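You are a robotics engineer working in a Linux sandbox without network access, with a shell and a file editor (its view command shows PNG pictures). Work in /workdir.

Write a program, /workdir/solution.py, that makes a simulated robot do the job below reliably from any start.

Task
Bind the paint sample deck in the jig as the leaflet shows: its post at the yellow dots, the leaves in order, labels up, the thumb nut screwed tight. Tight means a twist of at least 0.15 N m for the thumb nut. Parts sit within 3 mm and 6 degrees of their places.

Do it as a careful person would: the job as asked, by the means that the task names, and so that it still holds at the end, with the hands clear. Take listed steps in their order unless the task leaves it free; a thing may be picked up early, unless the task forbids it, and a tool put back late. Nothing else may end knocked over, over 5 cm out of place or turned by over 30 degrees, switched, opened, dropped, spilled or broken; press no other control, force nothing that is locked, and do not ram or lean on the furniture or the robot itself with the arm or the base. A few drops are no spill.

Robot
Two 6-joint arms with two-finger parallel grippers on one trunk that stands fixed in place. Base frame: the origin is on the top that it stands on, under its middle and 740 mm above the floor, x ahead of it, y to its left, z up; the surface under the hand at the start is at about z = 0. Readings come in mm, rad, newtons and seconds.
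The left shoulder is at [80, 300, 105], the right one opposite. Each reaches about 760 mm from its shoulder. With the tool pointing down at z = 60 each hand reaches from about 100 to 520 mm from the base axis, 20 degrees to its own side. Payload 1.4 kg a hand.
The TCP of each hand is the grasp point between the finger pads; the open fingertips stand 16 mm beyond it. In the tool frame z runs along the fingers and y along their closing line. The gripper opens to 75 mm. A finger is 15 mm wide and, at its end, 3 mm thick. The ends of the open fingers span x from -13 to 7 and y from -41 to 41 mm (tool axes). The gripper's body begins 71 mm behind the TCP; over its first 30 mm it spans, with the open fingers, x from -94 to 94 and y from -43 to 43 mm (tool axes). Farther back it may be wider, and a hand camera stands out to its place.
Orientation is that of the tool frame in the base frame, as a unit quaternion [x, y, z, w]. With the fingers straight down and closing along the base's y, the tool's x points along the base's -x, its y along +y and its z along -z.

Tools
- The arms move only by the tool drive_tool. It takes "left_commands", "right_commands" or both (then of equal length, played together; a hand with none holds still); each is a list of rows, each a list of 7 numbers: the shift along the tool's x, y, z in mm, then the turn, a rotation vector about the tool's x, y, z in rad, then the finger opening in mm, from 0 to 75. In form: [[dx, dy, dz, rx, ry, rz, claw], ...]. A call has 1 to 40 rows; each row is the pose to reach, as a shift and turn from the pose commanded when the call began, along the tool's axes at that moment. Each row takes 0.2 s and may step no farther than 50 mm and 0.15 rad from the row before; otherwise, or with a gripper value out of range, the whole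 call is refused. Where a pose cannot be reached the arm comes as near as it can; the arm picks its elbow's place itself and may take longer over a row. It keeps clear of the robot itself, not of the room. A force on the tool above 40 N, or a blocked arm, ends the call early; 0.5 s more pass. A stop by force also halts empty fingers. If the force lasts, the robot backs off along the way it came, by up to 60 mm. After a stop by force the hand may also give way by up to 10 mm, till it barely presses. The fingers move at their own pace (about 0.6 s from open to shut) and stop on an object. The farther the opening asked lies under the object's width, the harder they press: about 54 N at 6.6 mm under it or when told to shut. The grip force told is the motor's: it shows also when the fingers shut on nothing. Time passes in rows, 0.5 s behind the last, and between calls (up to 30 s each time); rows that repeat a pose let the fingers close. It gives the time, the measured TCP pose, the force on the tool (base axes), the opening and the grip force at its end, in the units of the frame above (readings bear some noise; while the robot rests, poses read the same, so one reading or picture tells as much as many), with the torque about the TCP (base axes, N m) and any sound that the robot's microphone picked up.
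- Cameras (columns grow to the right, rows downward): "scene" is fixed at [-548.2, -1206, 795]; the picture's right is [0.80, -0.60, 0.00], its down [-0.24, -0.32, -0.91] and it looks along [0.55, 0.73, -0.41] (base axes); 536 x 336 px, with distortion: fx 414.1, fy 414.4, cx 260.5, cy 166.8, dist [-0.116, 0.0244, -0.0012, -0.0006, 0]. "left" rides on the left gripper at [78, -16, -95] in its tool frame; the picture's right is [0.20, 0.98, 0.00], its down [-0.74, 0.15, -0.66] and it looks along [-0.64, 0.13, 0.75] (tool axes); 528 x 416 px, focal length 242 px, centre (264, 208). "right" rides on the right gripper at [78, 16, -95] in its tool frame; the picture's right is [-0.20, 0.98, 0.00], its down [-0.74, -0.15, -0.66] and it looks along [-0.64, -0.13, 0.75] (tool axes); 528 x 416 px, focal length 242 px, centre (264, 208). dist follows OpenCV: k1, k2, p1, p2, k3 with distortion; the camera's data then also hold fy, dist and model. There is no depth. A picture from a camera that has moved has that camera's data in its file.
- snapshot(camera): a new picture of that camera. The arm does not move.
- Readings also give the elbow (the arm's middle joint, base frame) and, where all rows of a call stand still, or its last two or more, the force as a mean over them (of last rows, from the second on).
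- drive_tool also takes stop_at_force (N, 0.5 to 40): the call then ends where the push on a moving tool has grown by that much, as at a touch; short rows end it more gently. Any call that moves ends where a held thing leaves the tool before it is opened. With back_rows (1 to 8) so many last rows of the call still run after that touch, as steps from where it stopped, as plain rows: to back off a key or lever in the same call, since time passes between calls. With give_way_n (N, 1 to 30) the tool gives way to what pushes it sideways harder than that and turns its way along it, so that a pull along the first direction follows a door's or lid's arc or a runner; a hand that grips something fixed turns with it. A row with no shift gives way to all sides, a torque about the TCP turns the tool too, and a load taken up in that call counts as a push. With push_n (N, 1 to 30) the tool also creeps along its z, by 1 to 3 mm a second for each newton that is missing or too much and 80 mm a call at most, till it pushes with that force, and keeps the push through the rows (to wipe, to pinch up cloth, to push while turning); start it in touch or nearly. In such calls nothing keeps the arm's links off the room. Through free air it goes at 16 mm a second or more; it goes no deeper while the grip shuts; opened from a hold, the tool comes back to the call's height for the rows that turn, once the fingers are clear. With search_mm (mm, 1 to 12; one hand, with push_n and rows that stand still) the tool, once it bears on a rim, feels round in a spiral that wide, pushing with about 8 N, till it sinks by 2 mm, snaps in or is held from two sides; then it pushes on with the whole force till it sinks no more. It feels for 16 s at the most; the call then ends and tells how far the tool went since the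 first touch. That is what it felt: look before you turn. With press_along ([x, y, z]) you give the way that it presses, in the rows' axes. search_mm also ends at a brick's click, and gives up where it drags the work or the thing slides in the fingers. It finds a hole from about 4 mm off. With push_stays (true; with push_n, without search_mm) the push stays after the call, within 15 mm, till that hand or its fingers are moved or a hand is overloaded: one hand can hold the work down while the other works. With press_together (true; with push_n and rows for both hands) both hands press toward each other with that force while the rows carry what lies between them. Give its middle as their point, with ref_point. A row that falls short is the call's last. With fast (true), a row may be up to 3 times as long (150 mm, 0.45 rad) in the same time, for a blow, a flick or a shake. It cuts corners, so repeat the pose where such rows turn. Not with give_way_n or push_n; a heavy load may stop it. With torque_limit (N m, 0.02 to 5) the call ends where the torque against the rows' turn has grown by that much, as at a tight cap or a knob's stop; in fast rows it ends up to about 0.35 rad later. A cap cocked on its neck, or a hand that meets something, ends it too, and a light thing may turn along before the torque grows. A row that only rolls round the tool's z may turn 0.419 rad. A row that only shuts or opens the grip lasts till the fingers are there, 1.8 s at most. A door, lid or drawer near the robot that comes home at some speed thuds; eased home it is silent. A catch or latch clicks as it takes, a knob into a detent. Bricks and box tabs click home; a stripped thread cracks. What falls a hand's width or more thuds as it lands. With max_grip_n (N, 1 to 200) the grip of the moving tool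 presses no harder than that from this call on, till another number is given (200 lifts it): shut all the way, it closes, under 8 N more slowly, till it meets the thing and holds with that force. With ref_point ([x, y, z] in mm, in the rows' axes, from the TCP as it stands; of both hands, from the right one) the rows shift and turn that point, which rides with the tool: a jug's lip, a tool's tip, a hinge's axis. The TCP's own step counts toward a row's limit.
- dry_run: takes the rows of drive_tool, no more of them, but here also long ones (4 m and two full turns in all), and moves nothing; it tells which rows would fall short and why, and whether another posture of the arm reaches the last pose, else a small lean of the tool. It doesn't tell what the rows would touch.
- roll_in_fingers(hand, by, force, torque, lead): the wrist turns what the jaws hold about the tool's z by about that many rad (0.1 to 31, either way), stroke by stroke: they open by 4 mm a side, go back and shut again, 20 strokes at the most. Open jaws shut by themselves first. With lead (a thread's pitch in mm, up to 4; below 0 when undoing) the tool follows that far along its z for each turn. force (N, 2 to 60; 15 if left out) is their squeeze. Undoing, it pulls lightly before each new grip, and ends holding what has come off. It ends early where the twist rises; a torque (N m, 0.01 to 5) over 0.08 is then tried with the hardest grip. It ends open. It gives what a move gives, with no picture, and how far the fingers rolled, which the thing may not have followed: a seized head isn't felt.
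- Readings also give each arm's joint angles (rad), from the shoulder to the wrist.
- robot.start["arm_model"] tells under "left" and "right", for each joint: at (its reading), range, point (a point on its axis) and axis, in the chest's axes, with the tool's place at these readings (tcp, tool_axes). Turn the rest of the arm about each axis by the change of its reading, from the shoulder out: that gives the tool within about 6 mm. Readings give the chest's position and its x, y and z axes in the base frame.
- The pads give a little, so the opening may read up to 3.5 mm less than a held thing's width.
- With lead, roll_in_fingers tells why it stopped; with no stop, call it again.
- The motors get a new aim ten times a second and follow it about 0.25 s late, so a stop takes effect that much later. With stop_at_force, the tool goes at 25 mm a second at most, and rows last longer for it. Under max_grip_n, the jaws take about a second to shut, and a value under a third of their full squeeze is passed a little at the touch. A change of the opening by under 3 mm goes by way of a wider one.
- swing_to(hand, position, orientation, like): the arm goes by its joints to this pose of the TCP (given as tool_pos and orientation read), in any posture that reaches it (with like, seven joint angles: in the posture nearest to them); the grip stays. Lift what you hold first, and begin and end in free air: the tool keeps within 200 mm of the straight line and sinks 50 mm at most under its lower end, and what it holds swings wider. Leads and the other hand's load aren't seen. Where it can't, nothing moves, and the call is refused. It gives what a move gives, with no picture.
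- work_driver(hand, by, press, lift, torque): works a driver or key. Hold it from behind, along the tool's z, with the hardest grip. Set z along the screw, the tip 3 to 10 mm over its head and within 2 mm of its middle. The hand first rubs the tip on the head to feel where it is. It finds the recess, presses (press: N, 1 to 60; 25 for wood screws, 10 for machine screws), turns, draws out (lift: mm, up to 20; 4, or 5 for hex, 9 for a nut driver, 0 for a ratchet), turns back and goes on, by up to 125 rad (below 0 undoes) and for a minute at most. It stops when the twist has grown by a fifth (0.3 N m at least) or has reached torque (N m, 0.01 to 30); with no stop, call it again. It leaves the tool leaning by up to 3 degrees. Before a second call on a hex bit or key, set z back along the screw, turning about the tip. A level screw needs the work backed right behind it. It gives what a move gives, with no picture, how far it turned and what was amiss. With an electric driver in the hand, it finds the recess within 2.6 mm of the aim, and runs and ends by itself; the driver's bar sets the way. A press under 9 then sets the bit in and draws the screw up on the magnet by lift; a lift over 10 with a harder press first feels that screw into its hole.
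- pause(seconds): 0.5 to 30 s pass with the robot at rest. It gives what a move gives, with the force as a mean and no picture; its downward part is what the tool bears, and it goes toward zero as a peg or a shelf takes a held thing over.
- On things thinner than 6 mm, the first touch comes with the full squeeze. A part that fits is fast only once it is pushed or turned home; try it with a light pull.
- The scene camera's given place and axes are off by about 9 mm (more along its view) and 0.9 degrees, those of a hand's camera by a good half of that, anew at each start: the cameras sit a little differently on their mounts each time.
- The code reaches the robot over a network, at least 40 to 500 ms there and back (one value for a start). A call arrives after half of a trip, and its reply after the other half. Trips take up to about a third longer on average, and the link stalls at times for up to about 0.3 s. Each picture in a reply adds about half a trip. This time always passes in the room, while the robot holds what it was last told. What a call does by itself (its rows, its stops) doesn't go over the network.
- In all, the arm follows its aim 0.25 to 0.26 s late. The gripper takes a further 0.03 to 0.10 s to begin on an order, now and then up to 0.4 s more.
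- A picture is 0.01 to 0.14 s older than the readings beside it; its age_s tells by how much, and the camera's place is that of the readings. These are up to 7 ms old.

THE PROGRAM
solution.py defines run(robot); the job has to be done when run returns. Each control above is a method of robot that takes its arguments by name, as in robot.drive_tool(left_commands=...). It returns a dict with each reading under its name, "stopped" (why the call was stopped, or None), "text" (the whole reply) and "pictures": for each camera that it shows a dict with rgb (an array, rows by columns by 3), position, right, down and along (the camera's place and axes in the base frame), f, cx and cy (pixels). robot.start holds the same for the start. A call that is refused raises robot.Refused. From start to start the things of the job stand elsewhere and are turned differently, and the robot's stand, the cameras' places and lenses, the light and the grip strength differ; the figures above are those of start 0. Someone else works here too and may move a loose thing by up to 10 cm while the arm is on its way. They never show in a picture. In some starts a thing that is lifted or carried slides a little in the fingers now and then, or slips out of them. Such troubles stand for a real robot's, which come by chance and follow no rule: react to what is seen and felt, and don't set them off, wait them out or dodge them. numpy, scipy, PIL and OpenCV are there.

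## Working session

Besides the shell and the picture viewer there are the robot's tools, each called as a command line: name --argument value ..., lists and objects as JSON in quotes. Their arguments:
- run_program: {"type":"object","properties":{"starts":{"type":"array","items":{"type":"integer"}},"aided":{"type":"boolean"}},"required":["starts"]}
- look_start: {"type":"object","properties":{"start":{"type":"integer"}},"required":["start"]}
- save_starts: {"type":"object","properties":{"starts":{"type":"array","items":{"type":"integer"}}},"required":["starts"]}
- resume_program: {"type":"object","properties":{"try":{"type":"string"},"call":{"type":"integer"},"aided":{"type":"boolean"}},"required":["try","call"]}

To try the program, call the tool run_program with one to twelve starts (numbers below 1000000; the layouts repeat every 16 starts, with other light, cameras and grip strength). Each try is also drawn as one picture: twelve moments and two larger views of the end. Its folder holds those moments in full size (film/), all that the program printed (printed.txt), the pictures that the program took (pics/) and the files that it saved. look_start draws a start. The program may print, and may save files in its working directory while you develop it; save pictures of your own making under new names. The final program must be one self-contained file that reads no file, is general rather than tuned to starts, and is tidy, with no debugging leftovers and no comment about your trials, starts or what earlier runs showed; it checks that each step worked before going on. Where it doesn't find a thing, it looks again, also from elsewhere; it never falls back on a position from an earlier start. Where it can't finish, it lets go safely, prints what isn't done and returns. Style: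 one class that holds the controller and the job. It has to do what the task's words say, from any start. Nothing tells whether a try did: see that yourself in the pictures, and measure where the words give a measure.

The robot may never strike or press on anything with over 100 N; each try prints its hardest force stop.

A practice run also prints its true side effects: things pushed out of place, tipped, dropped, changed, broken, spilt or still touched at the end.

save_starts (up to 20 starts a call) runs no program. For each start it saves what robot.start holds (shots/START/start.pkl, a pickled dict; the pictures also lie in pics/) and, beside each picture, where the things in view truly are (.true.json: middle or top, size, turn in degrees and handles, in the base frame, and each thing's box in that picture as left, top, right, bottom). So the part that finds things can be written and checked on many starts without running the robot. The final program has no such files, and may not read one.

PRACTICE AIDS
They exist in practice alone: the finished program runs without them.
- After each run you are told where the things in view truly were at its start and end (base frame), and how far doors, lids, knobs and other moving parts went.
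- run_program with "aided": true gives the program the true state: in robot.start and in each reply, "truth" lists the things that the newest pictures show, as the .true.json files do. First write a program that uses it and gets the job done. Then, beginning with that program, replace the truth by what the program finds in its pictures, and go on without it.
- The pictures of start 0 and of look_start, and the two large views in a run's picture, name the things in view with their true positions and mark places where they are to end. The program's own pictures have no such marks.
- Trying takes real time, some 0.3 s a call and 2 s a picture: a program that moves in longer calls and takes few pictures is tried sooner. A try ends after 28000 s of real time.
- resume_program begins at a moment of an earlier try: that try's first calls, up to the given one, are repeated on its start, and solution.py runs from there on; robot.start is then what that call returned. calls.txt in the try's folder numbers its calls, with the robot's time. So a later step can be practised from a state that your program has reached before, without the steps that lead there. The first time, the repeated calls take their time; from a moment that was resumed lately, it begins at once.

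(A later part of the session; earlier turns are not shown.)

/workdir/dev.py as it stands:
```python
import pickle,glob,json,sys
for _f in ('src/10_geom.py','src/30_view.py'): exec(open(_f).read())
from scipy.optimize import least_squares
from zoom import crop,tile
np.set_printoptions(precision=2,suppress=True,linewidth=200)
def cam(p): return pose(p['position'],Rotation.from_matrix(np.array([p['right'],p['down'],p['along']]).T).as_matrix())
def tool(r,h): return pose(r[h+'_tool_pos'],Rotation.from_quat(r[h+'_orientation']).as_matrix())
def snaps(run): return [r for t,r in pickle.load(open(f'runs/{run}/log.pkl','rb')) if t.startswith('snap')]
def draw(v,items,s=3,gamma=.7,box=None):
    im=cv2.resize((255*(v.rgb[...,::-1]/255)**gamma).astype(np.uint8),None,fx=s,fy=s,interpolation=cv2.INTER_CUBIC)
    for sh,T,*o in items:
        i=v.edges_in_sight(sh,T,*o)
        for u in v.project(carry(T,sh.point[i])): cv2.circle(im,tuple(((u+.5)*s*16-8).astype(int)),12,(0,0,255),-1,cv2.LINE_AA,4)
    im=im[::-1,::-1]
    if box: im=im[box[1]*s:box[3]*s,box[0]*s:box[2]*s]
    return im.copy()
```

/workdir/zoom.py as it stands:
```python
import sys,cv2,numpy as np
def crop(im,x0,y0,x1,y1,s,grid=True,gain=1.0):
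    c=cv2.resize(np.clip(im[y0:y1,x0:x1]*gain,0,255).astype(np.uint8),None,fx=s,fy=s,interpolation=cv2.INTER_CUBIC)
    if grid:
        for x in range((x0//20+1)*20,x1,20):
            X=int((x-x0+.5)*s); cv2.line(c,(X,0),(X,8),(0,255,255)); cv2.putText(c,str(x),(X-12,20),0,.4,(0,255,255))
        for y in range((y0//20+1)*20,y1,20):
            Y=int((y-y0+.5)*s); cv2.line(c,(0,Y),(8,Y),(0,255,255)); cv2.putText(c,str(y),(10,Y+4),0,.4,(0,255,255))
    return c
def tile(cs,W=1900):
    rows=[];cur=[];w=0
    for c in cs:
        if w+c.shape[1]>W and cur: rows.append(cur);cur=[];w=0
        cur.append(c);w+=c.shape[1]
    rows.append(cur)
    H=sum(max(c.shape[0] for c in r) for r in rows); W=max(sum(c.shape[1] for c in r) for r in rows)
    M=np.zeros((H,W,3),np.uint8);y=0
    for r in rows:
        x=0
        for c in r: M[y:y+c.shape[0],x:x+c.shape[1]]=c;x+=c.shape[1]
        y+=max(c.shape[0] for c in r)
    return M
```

```bash
cd /workdir && mkdir -p old && cp -r src old/src0 && cp solution.py old/friction.py && sed -i "s#('src/10_geom.py','src/30_view.py')#('old/src0/10_geom.py','old/src0/30_view.py')#" dev.py && rm src/* 
cat > src/10_geom.py <<'E'
"""Binds the paint sample deck: back cover, seven leaves, front cover, washer and thumb nut.

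Lengths are in mm, angles in rad, poses are 4 x 4 matrices. The hand cameras fit edge models of the
parts to their pictures; one Kalman filter holds the parts' poses and the errors of arms and cameras.
"""
import itertools
from types import SimpleNamespace

import cv2
import numpy as np
from scipy.spatial import ConvexHull
from scipy.spatial.transform import Rotation

DEG = np.pi / 180
UP = np.array([0.0, 0.0, 1.0])
ORIGIN = np.zeros(3)


# ---------------------------------------------------------------- poses

def turn(vector):
    return cv2.Rodrigues(np.array(vector, float))[0]


def turn_of(matrix):
    return Rotation.from_matrix(matrix).as_rotvec()


def pose(place=ORIGIN, axes=None):
    T = np.eye(4)
    T[:3, 3] = place
    if axes is not None:
        T[:3, :3] = axes
    return T


def flat(x, y, z, heading=0.0):
    return pose((x, y, z), turn((0, 0, heading)))


def pointing_down(x, y, z, heading=0.0, pitch=0.0):
    """A tool pose whose camera looks along the heading, the fingers leaning forward by the pitch."""
    return flat(x, y, z, heading) @ pose(axes=turn((0, np.pi - pitch, 0)))


def inverse(T):
    return pose(-T[:3, :3].T @ T[:3, 3], T[:3, :3].T)


def carry(T, points):
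    return np.asarray(points, float) @ T[:3, :3].T + T[:3, 3]


def nudge(step):
    return pose(step[:3], turn(step[3:]))


def step_of(T):
    return np.concatenate([T[:3, 3], turn_of(T[:3, :3])])


def raised(T, height):
    return pose(height * UP) @ T


def heading_of(T):
    return np.arctan2(T[1, 0], T[0, 0])


def tilt_of(T):
    return np.arccos(np.clip(T[2, 2], -1, 1))


def wrap(angle):
    return (angle + np.pi) % (2 * np.pi) - np.pi


def length(v):
    return np.linalg.norm(v, axis=-1)


def unit(v):
    return v / np.maximum(length(v)[..., None], 1e-9)


# ---------------------------------------------------------------- arm kinematics

def forward(arm, q):
    """The tool's pose at these joint angles, and its Jacobian (base axes, about the TCP)."""
    R, shift = np.eye(3), ORIGIN
    axes, points = np.empty((6, 3)), np.empty((6, 3))
    for j in range(6):
        axes[j], points[j] = R @ arm.axis[j], R @ arm.point[j] + shift
        R = R @ turn(arm.axis[j] * (q[j] - arm.rest[j]))
        shift = points[j] - R @ arm.point[j]
    T = pose(shift, R) @ arm.home
    return T, np.vstack([np.cross(axes, T[:3, 3] - points).T, axes.T])


def solve(arm, goal, q=None, margin=0.0):
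    """Joint angles for a tool pose, kept a margin off their limits, and by how much they miss it."""
    if q is None:
        dx, dy = goal[:2, 3] - arm.point[0, :2]
        bearing = np.arctan2(dy, dx)
        q = arm.rest.copy()
        q[0] = bearing * arm.axis[0, 2]
        q[5] = wrap(heading_of(goal) + np.pi - bearing) * arm.axis[5, 2]
    weight = np.array([1, 1, 1, 200, 200, 200])
    low, high = arm.low + margin, arm.high - margin
    q = np.clip(q, low, high)
    for _ in range(30):
        T, J = forward(arm, q)
        miss = weight * np.concatenate([goal[:3, 3] - T[:3, 3], turn_of(goal[:3, :3] @ T[:3, :3].T)])
        J = J * weight[:, None]
        step = np.linalg.solve(J.T @ J + 25 * np.eye(6), J.T @ miss)
        J = J * ~(((q <= low) & (step < 0)) | ((q >= high) & (step > 0)))
        step = np.linalg.solve(J.T @ J + 25 * np.eye(6), J.T @ miss)
        q = np.clip(q + step * min(1.0, 0.5 / max(np.abs(step).max(), 1e-9)), low, high)
        if np.abs(step).max() < 5e-5:
            break
    return q, length(miss)

E
cat > src/20_shapes.py <<'E'

# ---------------------------------------------------------------- edge models

def box(x, y, z):
    return np.array(list(itertools.product(x, y, z)), float)


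def ring(x, y, z, radius, n=24):
    a = np.arange(n) * 2 * np.pi / n
    return np.c_[x + radius * np.cos(a), y + radius * np.sin(a), np.full(n, float(z))]


def oblong(x0, x1, y, z=0.0):
    return np.array([(x0, y, z), (x1, y, z), (x1, -y, z), (x0, -y, z)], float)


def make_shape(solids, marks=(), spacing=3.0):
    """Convex solids and outlines on their top, both as (tag, corners), kept as points along their edges."""
    edges, hulls = [], []
    for tag, corners in solids:
        hull = ConvexHull(corners)
        hulls.append((np.unique(hull.equations.round(6), axis=0), hull.points))
        for i, k in itertools.product(range(len(hull.neighbors)), range(3)):
            j = hull.neighbors[i, k]
            a, b = hull.equations[i, :3], hull.equations[j, :3]
            if tag and i < j and a @ b < 0.9999:
                edges.append((tag, *hull.points[np.delete(hull.simplices[i], k)], a, b, a @ b > 0.94))
    for tag, outline in marks:
        edges += [(tag, p, q, UP, UP, False) for p, q in zip(outline, np.roll(outline, -1, 0))]
    rows = []
    for tag, p, q, a, b, smooth in edges:
        n = max(1, int(length(q - p) / spacing))
        rows += [(tag, p + (q - p) * (i + 0.5) / n, unit(q - p), a, b, smooth) for i in range(n)]
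    names = ("tag", "point", "along", "face_a", "face_b", "smooth")
    return SimpleNamespace(solids=hulls, **dict(zip(names, map(np.array, zip(*rows)))))


def hidden_by(shape, points, eye):
    """Which points lie behind one of the shape's solids, seen from the eye (all in the shape's frame)."""
    hidden = np.zeros(len(points), bool)
    for planes, _ in shape.solids:
        rate = (eye - points) @ planes[:, :3].T
        rate = np.where(np.abs(rate) < 1e-9, 1e-9, rate)
        t = -(points @ planes[:, :3].T + planes[:, 3] + 0.05) / rate
        hidden |= np.where(rate < 0, t, 0).max(1).clip(0) < np.where(rate > 0, t, 1).min(1).clip(None, 1)
    return hidden


def distance_to(shape, points):
    """About how far each point lies outside the shape."""
    return np.min([(points @ planes[:, :3].T + planes[:, 3]).max(1) for planes, _ in shape.solids], axis=0)


def hand_shape(width):
    """The fingers at an opening and the gripper's body, in the tool's frame."""
    solids = [("", box((-70, 8), (-70, 70), (-85, -58)))]
    for side in (1, -1):
        def level(z, far, inner, outer):
            return [(x, side * (width / 2 + y), z) for x, y in ((6.8, inner), (far, inner), (6.8, outer), (far, inner + 1.5))]
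        knee = level(-10.2, -28.6, 1.1, 7.4)
        solids += [("finger", np.array(level(16, -3.5, -0.1, 2.8) + [(-15.5, side * (width / 2 + 0.4), 5.2)] + knee)),
                   ("finger", np.array(knee + level(-48, -61, 3.0, 22.8))),
                   ("", np.array(level(-48, -61, 3.0, 22.8) + level(-58, -69, 3.3, 27)))]
    return make_shape(solids)


# A part's frame lies in the middle of its top face, the jig's under its middle; x points to the post.
POST_X, POST_HEIGHT, THICK = 57.0, 36.0, 3.0
JIG_BASE, JIG_BED = 8.0, 24.6
PLATE = ("rim", box((-75, 75), (-23, 23), (-THICK, 0)))
HOLE = ("hole", ring(POST_X, 0, 0, 3.4, 16))
LEAF = make_shape([PLATE], [HOLE, ("label", oblong(-67.2, -42.8, 20.2))])
FRONT_COVER = make_shape([PLATE], [HOLE])
BACK_COVER = make_shape([
    PLATE, ("post", np.r_[ring(POST_X, 0, 0, 2.5), ring(POST_X, 0, 22, 2.5)]),
    ("post", np.r_[ring(POST_X, 0, 22, 3), ring(POST_X, 0, POST_HEIGHT - 1.3, 3), ring(POST_X, 0, POST_HEIGHT - 0.3, 2)])])
WASHER = make_shape([("rim", np.r_[ring(0, 0, 0, 11, 32), ring(0, 0, -THICK, 11, 32)])], [("hole", ring(0, 0, 0, 3.5, 16))])
NUT = make_shape([("rim", np.r_[ring(0, 0, 0, 13, 32), ring(0, 0, -10, 13, 32)]),
                  ("", np.r_[ring(0, 0, -10, 6), ring(0, 0, -13, 6)])], [("hole", ring(0, 0, 0, 3.0, 16))])


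def jig_shape():
    solids = [("base", box((-95, 95), (-44.8, 44.8), (2, JIG_BASE))), ("bed", box((-70.3, 70.3), (-17.9, 17.9), (JIG_BASE, JIG_BED)))]
    for side in (1, -1):
        solids.append(("stop", box((side * 76.3, side * 85.2), (-11.7, 11.7), (JIG_BASE, JIG_BASE + 20.2))))
        for ends, top in (((51.6, 65.1), 25.4), ((-51.5, -65.3), 51.6)):
            profile = ((24, 0), (24, top - 5.2), (27.2, top), (33, top), (33, 0))
            solids.append(("guide", np.array([(x, side * y, JIG_BASE + z) for x in ends for y, z in profile])))
    return make_shape(solids, [("dot", ring(82.9, side * 30.1, JIG_BASE + 0.1, 8.1, 16)) for side in (1, -1)])


JIG = jig_shape()

E
cat > src/30_view.py <<'E'

# ---------------------------------------------------------------- pictures (poses in the camera's frame)

def make_view(picture):
    rgb = np.asarray(picture["rgb"], np.float32)[..., :3]
    return SimpleNamespace(rgb=rgb, f=picture["f"], centre=np.array([picture["cx"], picture["cy"]]) - 0.5,
                           size=np.array(rgb.shape[1::-1]), tone=np.sqrt(cv2.GaussianBlur(rgb, (0, 0), 0.6) + 4.0),
                           blocked=np.zeros(rgb.shape[:2], np.uint8), colours={})


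def project(view, points):
    return view.f * points[..., :2] / np.maximum(points[..., 2:], 1.0) + view.centre


def in_sight(view, pixels):
    u, v = np.clip(pixels.round(), 0, view.size - 1).astype(int).T
    return ((pixels >= 2) & (pixels < view.size - 3)).all(-1) & (view.blocked[v, u] == 0)


def silhouette(view, shape, T, grow=0):
    """The pixels that a shape covers, grown or shrunk by some."""
    mask = np.zeros_like(view.blocked)
    for _, corners in shape.solids:
        points = carry(T, corners)
        if points[:, 2].min() > 5:
            cv2.fillConvexPoly(mask, cv2.convexHull((project(view, points) * 16).astype(np.int32)), 1, shift=4)
    disc = cv2.getStructuringElement(cv2.MORPH_ELLIPSE, (2 * abs(grow) + 1,) * 2)
    return (cv2.dilate if grow > 0 else cv2.erode)(mask, disc)


def sample(image, pixels):
    grid = pixels.reshape(-1, pixels.shape[-2], 2).astype(np.float32)
    values = cv2.remap(image, grid, None, cv2.INTER_LINEAR, borderMode=cv2.BORDER_CONSTANT)
    return values.reshape(pixels.shape[:-1] + image.shape[2:])


def visible_edges(view, shape, T, others=()):
    """Indices of the shape's edge points that the camera should see, past other (shape, pose) pairs."""
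    eye = inverse(T)[:3, 3]
    to_eye = unit(eye - shape.point)
    a, b = (to_eye * shape.face_a).sum(1), (to_eye * shape.face_b).sum(1)
    points = carry(T, shape.point)
    seen = np.where(shape.smooth, a * b < 0, np.maximum(a, b) > 0.02) & (points[:, 2] > 20)
    seen &= np.abs((to_eye * shape.along).sum(1)) < 0.97
    index = np.flatnonzero(seen & in_sight(view, project(view, points)))
    for other, place in ((shape, T), *others):
        back = inverse(place)
        index = index[~hidden_by(other, carry(back, points[index]), back[:3, 3])]
    return index


def finger_edges(view, shape, T):
    """The edge points on the outline of the fingers."""
    index = visible_edges(view, shape, T)
    index = index[shape.point[index, 2] > -42]
    u, v = project(view, carry(T, shape.point[index])).round().astype(int).T
    return index[silhouette(view, shape, T, -2)[v, u] == 0]


def match_edges(view, shape, T, index, reach):
    """For each edge point the picture's edge across it, within reach: its pixel, normal and strength."""
    points = carry(T, shape.point[index])
    pixels = project(view, points)
    along = unit(project(view, points + 0.1 * shape.along[index] @ T[:3, :3].T) - pixels)
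    normal = along[:, ::-1] * (1, -1)
    offsets = np.arange(-reach - 1.5, reach + 1.6, 0.5)
    line = pixels[:, None] + offsets[:, None] * normal[:, None]
    profile = sum(sample(view.tone, np.clip(line + k * along[:, None], 0, view.size - 1)) for k in (-1.2, 0, 1.2)) / 3
    change = profile[:, 4:] - profile[:, :-4]
    grey = change.mean(2, keepdims=True)
    strength = np.sqrt(grey[..., 0] ** 2 + 2.0 * ((change - grey) ** 2).sum(2))
    left, mid, right = strength[:, :-2], strength[:, 1:-1], strength[:, 2:]
    offsets = offsets[3:-3]
    score = np.sqrt(mid) * np.exp(-0.5 * (offsets / (0.7 * reach)) ** 2) * ((mid >= left) & (mid > right))
    rows, best = np.arange(len(index)), score.argmax(1)
    left, mid, right = left[rows, best], mid[rows, best], right[rows, best]
    shift = offsets[best] + 0.25 * (right - left) / np.maximum(2 * mid - left - right, 1e-6)
    found = score[rows, best] > 0
    return pixels + np.where(found, shift, 0)[:, None] * normal, normal, np.where(found, mid, 0)


def fit_edges(view, shape, start, spread, reach, select):
    """The shape's pose near a start of known covariance, from the edge points that select(pose) names.

    Gives the pose, the curvature and slope of the picture's cost there, and which points were confirmed.
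    """
    T, prior = start, np.linalg.inv(spread)
    for reach in np.maximum(reach * 0.75 ** np.arange(int(np.log(reach / 2) / 0.29) + 3), 2.0):
        index = select(T)
        if len(index) < 10:
            return None
        found, normal, strength = match_edges(view, shape, T, index, reach)
        for _ in range(2):
            points = carry(T, shape.point[index])
            miss = ((project(view, points) - found) * normal).sum(1)
            rate = np.c_[normal, -(normal * points[:, :2]).sum(1) / points[:, 2]] * (view.f / points[:, 2:]) @ T[:3, :3]
            J = np.c_[rate, np.cross(shape.point[index], rate)]
            weight = (np.minimum(strength, 1) / (1 + (miss / (0.25 * reach)) ** 2) / (0.35 * reach)) ** 2
            curvature, slope = J.T @ (J * weight[:, None]), J.T @ (weight * miss)
            step = -np.linalg.solve(curvature + prior, slope + prior @ step_of(inverse(start) @ T))
            T = T @ nudge(step)
    good = (np.abs(miss) < 0.8) & (strength > 0.45)
    return SimpleNamespace(pose=T, curvature=curvature, slope=slope + curvature @ step, index=index, good=good, quality=good.mean())

E
cat > src/50_arm.py <<'E'

# ---------------------------------------------------------------- the controller and the job

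OPEN = 75.0
MARGIN = 2 * DEG
FRICTION = np.array([0.21, 0.68, 0.54, 0.35, 0.39, 0.32]) * DEG
SCATTER = np.array([0.08, 0.15, 0.15, 0.15, 0.1, 0.1]) * DEG
PLAY_WIDTH = 0.15 * DEG

# What the filter holds of each arm, with its first uncertainty: joint offsets, sag, gear play,
# an error that changes from place to place, and the camera's place on its mount.
LOCAL = np.array([0.05, 0.07, 0.07, 0.1, 0.1, 0.1]) * DEG
ARM_SPREAD = np.r_[np.array([1.5, 1.5, 1.5, 1.5, 1.5, 3.0]) * DEG, np.full(6, 0.5 * DEG), np.full(6, 0.1 * DEG),
                   LOCAL, 3.5, 3.5, 5.0, np.full(3, 0.35 * DEG)]


class DeckBinder:
    def __init__(self, robot):
        self.robot = robot
        self.state, self.spread = np.zeros(0), np.zeros((0, 0))
        self.arms = [self.make_arm(name) for name in ("left", "right")]
        self.things = [self.make_thing(*entry) for entry in THINGS]
        self.jig, self.back, *self.leaves, self.washer, self.nut = self.things
        self.stack = []
        self.random = np.random.default_rng(0)
        self.take_readings(robot.start)

    def make_slots(self, sigma):
        first = len(self.state)
        self.state = np.r_[self.state, np.zeros(len(sigma))]
        self.spread = np.diag(np.r_[np.diag(self.spread), np.square(sigma)])
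        return np.arange(first, len(self.state))

    def make_arm(self, name):
        start = self.robot.start
        model, picture = start["arm_model"][name], start["pictures"][name]
        chest = pose(start["chest position"], np.transpose(start["chest axes"]))
        real = length(np.array(model["axis"])) > 0.5
        low, high = np.array(model["range"])[real].T

        def frame(place, axes):
            return pose(place, Rotation.from_matrix(np.transpose(axes)).as_matrix())

        camera = frame(picture["position"], [picture[axis] for axis in ("right", "down", "along")])
        rest = np.array(model["at"])[real]
        return SimpleNamespace(
            name=name, rest=rest, low=low, high=high, point=carry(chest, np.array(model["point"])[real]),
            axis=unit(np.array(model["axis"])[real]) @ chest[:3, :3].T, home=chest @ frame(model["tcp"], model["tool_axes"]),
            mount=inverse(self.read_pose(start, name)) @ camera, slots=self.make_slots(ARM_SPREAD),
            q=rest, lag=np.zeros(6), side=np.zeros(6), band=np.array([-FRICTION, FRICTION]), aim=OPEN, width=OPEN, held=None)

    def make_thing(self, name, shape, colour):
        return SimpleNamespace(name=name, shape=shape, colour=colour, base=None, parent=None, slots=self.make_slots(np.zeros(6)))

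    # ------------------------------------------------------------ readings and motion

    @staticmethod
    def read_pose(reply, name):
        return pose(reply[name + "_tool_pos"], Rotation.from_quat(reply[name + "_orientation"]).as_matrix())

    def take_readings(self, reply):
        for arm in self.arms:
            q = solve(arm, self.read_pose(reply, arm.name), arm.q, -5 * DEG)[0]
            moved = q - arm.q
            arm.q, arm.lag, arm.width = q, arm.lag - moved, reply[arm.name + "_width"]
            if np.abs(moved).max() > 0.04 * DEG:
                arm.side = np.clip(arm.side + moved / PLAY_WIDTH, -1, 1)
                keep, local = np.exp(-length(moved) / (25 * DEG)), arm.slots[18:24]
                self.state[local] *= keep
                self.spread[local] *= keep
                self.spread[:, local] *= keep
                self.spread[local, local] += (1 - keep ** 2) * LOCAL ** 2
        return reply

    def joint_error(self, arm, q, side, state=None):
        """How far the joints truly stand from their readings."""
        offset, sag, play, local = (self.state if state is None else state)[arm.slots[:24]].reshape(4, 6)
        return offset + sag * forward(arm, q)[1][2] / 300 + play * side + local

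    def tool(self, arm, state=None):
        """Where the tool truly is."""
        return forward(arm, arm.q + self.joint_error(arm, arm.q, arm.side, state))[0]

    def posture(self, arm, goal, seed=None, margin=MARGIN):
        """The joint readings that truly put the tool at a pose, and by how much they miss it."""
        q = solve(arm, goal, seed)[0]
        drift = inverse(forward(arm, q + self.joint_error(arm, q, arm.side))[0]) @ forward(arm, q)[0]
        return solve(arm, goal @ drift, q, margin)

    def reaches(self, arm, *goals, margin=MARGIN):
        return all(self.posture(arm, goal, margin=margin)[1] < 1.0 for goal in goals)

    def follow(self, arm, postures, width=None, touching=False, **options):
        """Moves through the postures, each joint's command leading by what its friction takes."""
        arm.aim = arm.aim if width is None else width
        start, q, lag, commands = arm.q, arm.q, arm.lag, []
        for goal in postures:
            moving = np.abs(goal - q) > 0.03 * DEG
            lag = np.where(moving, np.where(goal > q, arm.band[1], arm.band[0]), lag)
            q = np.where(moving, goal, q)
            commands.append(np.clip(q + lag, arm.low + 1e-3, arm.high - 1e-3))
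        reply = self.send(arm, commands, **options)
        if not touching:
            if len(postures) <= 3 and not reply["stopped"]:
                for row, asked in enumerate((q < start, q > start)):
                    arm.band[row] += 0.3 * asked * np.clip(arm.lag - arm.band[row], -FRICTION, FRICTION)
            arm.lag = np.clip(arm.lag, arm.band[0] - 1.5 * FRICTION, arm.band[1] + 1.5 * FRICTION)
        return reply

    def send(self, arm, commands, **options):
        """Sends commanded postures as rows, in as few calls as the limits on rows allow."""
        while True:
            back, rows, last = inverse(forward(arm, arm.q + arm.lag)[0]), [], np.zeros(6)
            for command in commands[:40]:
                step = step_of(back @ forward(arm, command)[0])
                if length(step[3:]) > 2.4:
                    break
                n = int(max(length(step[:3] - last[:3]) / 48, length(step[3:] - last[3:]) / 0.146)) + 1
                if len(rows) + n > 40:
                    break
                rows += [[*map(float, last + (step - last) * (i + 1) / n), float(arm.aim)] for i in range(n)]
                last, reached, commands = step, command, commands[1:]
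            arm.lag = reached - arm.q
            reply = self.take_readings(self.robot.drive_tool(**{arm.name + "_commands": rows}, **options))
            if reply["stopped"]:
                arm.lag = np.zeros(6)
            if reply["stopped"] or not commands:
                return reply

    def line(self, arm, start, goal, q, stride=25.0):
        """Postures along a straight line of the tool."""
        step = step_of(inverse(start) @ goal)
        n = int(max(length(step[:3]) / stride, length(step[3:]) / (0.004 * stride))) + 1
        postures = []
        for i in range(1, n + 1):
            q = self.posture(arm, start @ nudge(step * i / n), q, MARGIN / 3)[0]
            postures.append(q)
        return postures

    def slide(self, arm, goal, stride=25.0, **options):
        return self.follow(arm, self.line(arm, self.tool(arm), goal, arm.q, stride), **options)

    def travel(self, arm, goal, height=100.0, **options):
        """Goes up to a height, over to the goal by the joints, and down to it."""
        start = self.tool(arm)
        above_start, above_goal = (raised(T, max(0.0, height - T[2, 3])) for T in (start, goal))
        postures = [arm.q] + (self.line(arm, start, above_start, arm.q) if start[2, 3] < height - 3 else [])
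        first, last = postures[-1], self.posture(arm, above_goal)[0]
        J = forward(arm, (first + last) / 2)[1]
        n = int(max(length(J[:3] @ (last - first)) / 38, length(J[3:] @ (last - first)) / 0.125, np.abs(last - first).max() / 0.14)) + 1
        z_first, z_last = (forward(arm, q)[0][2, 3] for q in (first, last))
        for share in np.r_[np.arange(1, n) / n, 1 - 0.3 / n, 1.0]:
            q = first + share * (last - first)
            T = forward(arm, q)[0]
            postures.append(solve(arm, raised(T, z_first + share * (z_last - z_first) - T[2, 3]), q, MARGIN / 2)[0])
        if goal[2, 3] < height - 0.1:
            postures += self.line(arm, above_goal, goal, last, 15.0)
        return self.follow(arm, postures[1:], **options)

    def settle(self, arm, goal, point=ORIGIN, across=0.5, down=1.0, angle=0.6 * DEG, tries=5):
        """Brings a point of the tool onto its goal in small steps, moving only the joints that are worth it."""
        scale = 1 / np.array([across, across, down, angle, angle, angle])
        for attempt in range(tries + 1):
            T, J = self.tool(arm), forward(arm, arm.q)[1]
            miss = scale * np.r_[carry(goal, point) - carry(T, point), turn_of(goal[:3, :3] @ T[:3, :3].T)]
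            if max(length(miss[:2]), abs(miss[2]), length(miss[3:])) < 1:
                return True
            J = scale[:, None] * np.vstack([J[:3] + np.cross(J[3:].T, T[:3, :3] @ point).T, J[3:]])
            plans = []
            for used in itertools.product((0, 1), repeat=6):
                step = np.linalg.solve((J * used).T @ (J * used) + np.eye(6) / (3 * DEG) ** 2, (J * used).T @ miss)
                step = np.clip(arm.q + step, arm.low + MARGIN / 3, arm.high - MARGIN / 3) - arm.q
                doubt = SCATTER * used * np.where(step * arm.side < 0, 1.5, 1.0)
                plans.append((((J @ step - miss) ** 2).sum() + 0.25 * ((J * doubt) ** 2).sum(), step))
            step = min(plans, key=lambda plan: plan[0])[1]
            if attempt == tries or np.abs(step).max() < 0.03 * DEG:
                return False
            play = self.state[arm.slots[12:18]] * (np.sign(step) - arm.side) * (step != 0)
            self.follow(arm, [arm.q + step - play] * 2)

E
cat > src/40_things.py <<'E'

# Name, shape and colour of the jig and of the parts, in the order in which the leaflet stacks them.
THINGS = [("jig", JIG, "steel blue"), ("back cover", BACK_COVER, "dark"),
          *[(colour + " leaf", LEAF, colour) for colour in ("purple", "blue", "teal", "green", "yellow", "orange", "red")],
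          ("front cover", FRONT_COVER, "white"), ("washer", WASHER, "dark"), ("thumb nut", NUT, "brass")]

E
cat > build.py <<'E'
import sys,glob
"""build.py [tail files]: concatenates src/*.py (and dev tails) to solution.py"""
s=''.join(open(f).read() for f in sorted(glob.glob('/workdir/src/*.py')))
for f in sys.argv[1:]: s+='\n'+open(f).read()
open('/workdir/solution.py','w').write(s); compile(s,'s','exec'); print(len(s.splitlines()),'lines')
E
mkdir -p tails; cat > tails/log.py <<'E'
import pickle as _pk, traceback as _tb, time as _time
np.set_printoptions(precision=2,suppress=True,linewidth=200)
class Logger:
    def __init__(s,r):
        s.r=r; s.start=r.start; s.Refused=r.Refused; s.f=open('log.pkl','wb'); s.n=0; s.t=r.start.get('time_s',0); s.truth={}; s.put('start',{},r.start)
    def put(s,name,kw,rep):
        d=dict(rep)
        if d.get('pictures'): d['pictures']={c:{**p,'rgb':cv2.imencode('.png',np.ascontiguousarray(p['rgb']),[cv2.IMWRITE_PNG_COMPRESSION,1])[1].tobytes()} for c,p in d['pictures'].items()}
        s.t=d.get('time_s',s.t); s.last=rep
        tr=d.get('truth') or []
        for t in (tr['things'] if isinstance(tr,dict) else tr): s.truth[t['name']]=t
        _pk.dump((name,kw,d),s.f); s.f.flush()
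    def __getattr__(s,name):
        def call(**kw):
            try: rep=getattr(s.r,name)(**kw)
            except s.Refused as e:
                s.put(name,kw,{'refused':str(e)}); print('REFUSED',name,str(e)[:200]); raise
            s.n+=1; s.put(name,kw,rep)
            if rep.get('stopped'): print('  #%d STOP'%s.n,name,str(rep['stopped'])[:160])
            return rep
        return call
E
cat > tails/collect.py <<'E'
def lean(b,arm,x,y,z,h,extra=3):
    for p in range(0,61,5):
        if b.reaches(arm,pointing_down(x,y,z,h,(p-extra)*DEG)): return pointing_down(x,y,z,h,p*DEG)
def run(robot):
    R=Logger(robot); b=DeckBinder(R); L,Rt=b.arms; rng=np.random.default_rng(1)
    def look(arm,x,y,z,h):
        T=lean(b,arm,x,y,z,h*DEG)
        if T is None: print('no',arm.name,x,y,z,h); return
        b.travel(arm,T,110.); e=step_of(inverse(T)@b.tool(arm))
        if length(e[:3])>8: print('err',arm.name,x,y,z,h,e)
        R.snapshot(camera=arm.name)
    def close(arm,n,z,turn_=None):
        t=R.truth.get(n)
        if not t: print('unseen',n); return
        x,y=t['centre'][:2]; a=np.arctan2(y-arm.point[0,1],x-arm.point[0,0]); r=np.hypot(y-arm.point[0,1],x-arm.point[0,0])
        if r<170: x,y=x+(170-r)*np.cos(a),y+(170-r)*np.sin(a)
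        if r>480: x,y=x+(480-r)*np.cos(a),y+(480-r)*np.sin(a)
        look(arm,x,y,z,a/DEG if turn_ is None else t['yaw']%360-270)
    for v in ((270,250,165,-15),(250,400,160,20),(200,300,150,85),(170,150,150,-80),(260,90,160,-20)): look(L,*v)
    for n in ('binding jig',): close(L,n,115); close(L,n,110,1)
    for n in ('green sample leaf','purple sample leaf','teal sample leaf'): close(L,n,80,1)
    b.travel(L,pointing_down(250,300,130))
    for v in ((330,-190,170,10),(460,-200,150,10),(230,-290,150,-85),(190,-220,150,10),(180,-190,150,100),(250,-60,160,30)): look(Rt,*v)
    for n in ('front cover','blue sample leaf','yellow sample leaf'): close(Rt,n,80,1)
    for n in ('back cover',): close(Rt,n,110); close(Rt,n,80)
    for n in ('thumb nut',[k for k in R.truth if 'washer' in k][0]): close(Rt,n,90); close(Rt,n,55)
    b.travel(Rt,pointing_down(300,-250,130))
    for arm,pt in ((L,5),(Rt,15)):
        out=[]
        for i in range(6):
            G=pointing_down(342+rng.normal()*5,50+rng.normal()*5,100,0,pt*DEG); P=carry(inverse(G),G[:3,3]+[45,0,-10])
            b.slide(arm,raised(pose((-20,0,0))@G,8)) if i else b.travel(arm,G,110.)
            b.slide(arm,G,8.); n=R.n; e0=carry(b.tool(arm),P)-carry(G,P); ok=b.settle(arm,G,P); n=R.n-n; e1=carry(b.tool(arm),P)-carry(G,P)
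            b.slide(arm,raised(G,-4),2.); e2=carry(b.tool(arm),P)-carry(raised(G,-4),P)
            out.append([length(e0[:2]),n,length(e1[:2]),length(e2[:2]),e2[2]])
        print(arm.name,np.array(out).T.round(1).tolist(),(arm.band/DEG).round(2).tolist())
        b.travel(arm,pointing_down(250,arm.point[0,1],130))
    print('time',R.t)
E
python3 build.py tails/log.py tails/collect.py
cat > fake.py <<'E'
"""kinematic stand-in to catch plain programming errors"""
import pickle,json,glob,numpy as np,os,sys
sys.path.insert(0,'/workdir'); import solution as S
class Fake:
    class Refused(Exception): pass
    def __init__(s,k):
        s.start=pickle.load(open(f'/workdir/shots/{k}/start.pkl','rb')); s.start['truth']=sum((json.load(open(f))['things'] for f in glob.glob(f'/workdir/shots/{k}/pics/*.true.json')),[])+[dict(name='washer',centre=[247,-178,20])]
        s.T={h:S.DeckBinder.read_pose(s.start,h) for h in('left','right')}; s.t=0; s.minz=1e9
    def snapshot(s,camera): return dict(pictures={camera:s.start['pictures'][camera]},stopped=None)
    def drive_tool(s,**k):
        r=dict(s.start,pictures={})
        for h in s.T:
            rows=k.get(h+'_commands')
            if rows:
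                a=np.array(rows); d=np.diff(np.r_[np.zeros((1,7)),a],axis=0); assert len(a)<=40 and S.length(d[:,:3]).max()<=50 and S.length(d[:,3:6]).max()<=.15
                s.minz=min(s.minz,min((s.T[h]@S.nudge(x[:6]))[2,3] for x in a)); s.T[h]=s.T[h]@S.nudge(a[-1,:6]); s.t+=.5+.2*len(a)
            r[h+'_tool_pos']=s.T[h][:3,3]; r[h+'_orientation']=S.Rotation.from_matrix(s.T[h][:3,:3]).as_quat()
        r['time_s']=s.t; return r
os.chdir('/tmp'); f=Fake(int(sys.argv[1])); S.run(f); print('minz',f.minz)
E
time python3 fake.py 0; python3 fake.py 7
```

```text
566 lines
no left 200 300 150 85
left [[1.1, 2.8, 1.4, 0.9, 0.6, 0.4], [5.0, 4.0, 1.0, 1.0, 1.0, 0.0], [0.6, 0.4, 0.2, 0.1, 0.1, 0.4], [0.9, 0.2, 0.2, 0.2, 0.1, 0.2], [-3.8, 0.5, 0.3, 0.1, -0.1, -0.1]] [[-0.01, -0.16, 0.12, -0.1, -0.08, -0.06], [0.02, -0.12, 0.18, -0.09, -0.06, -0.03]]
right [[1.0, 2.2, 1.2, 0.7, 0.4, 0.3], [5.0, 1.0, 1.0, 1.0, 0.0, 0.0], [0.4, 0.2, 0.1, 0.0, 0.4, 0.3], [1.0, 0.8, 0.4, 0.1, 0.2, 0.1], [-0.5, -1.0, -0.5, -0.2, -0.1, -0.1]] [[-0.03, -0.15, 0.08, 0.0, -0.09, -0.04], [0.0, -0.1, 0.11, 0.03, -0.07, -0.02]]
time 126.60000000000007
minz 50.03124325003359
no left 200 300 150 85
left [[0.8, 1.7, 1.2, 0.7, 0.5, 0.3], [5.0, 3.0, 1.0, 1.0, 0.0, 0.0], [1.5, 0.3, 0.1, 0.1, 0.5, 0.3], [1.4, 1.4, 0.6, 0.3, 0.2, 0.1], [-4.2, -3.1, -0.6, -0.3, -0.3, -0.1]] [[-0.02, 0.05, -0.1, 0.06, -0.06, -0.07], [0.01, 0.08, -0.06, 0.07, -0.04, -0.05]]
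right [[0.4, 2.6, 1.4, 0.8, 0.4, 0.3], [5.0, 1.0, 1.0, 1.0, 0.0, 0.0], [0.5, 0.1, 0.1, 0.1, 0.4, 0.3], [1.4, 1.4, 0.7, 0.4, 0.2, 0.1], [-2.8, -1.4, -0.8, -0.4, -0.2, -0.2]] [[-0.04, 0.05, -0.1, 0.03, -0.02, -0.04], [-0.02, 0.09, -0.05, 0.05, -0.0, -0.02]]
time 125.7000000000001
minz 50.455896512681186
real	0m1.674s
user	0m1.665s
sys	0m0.100s
```

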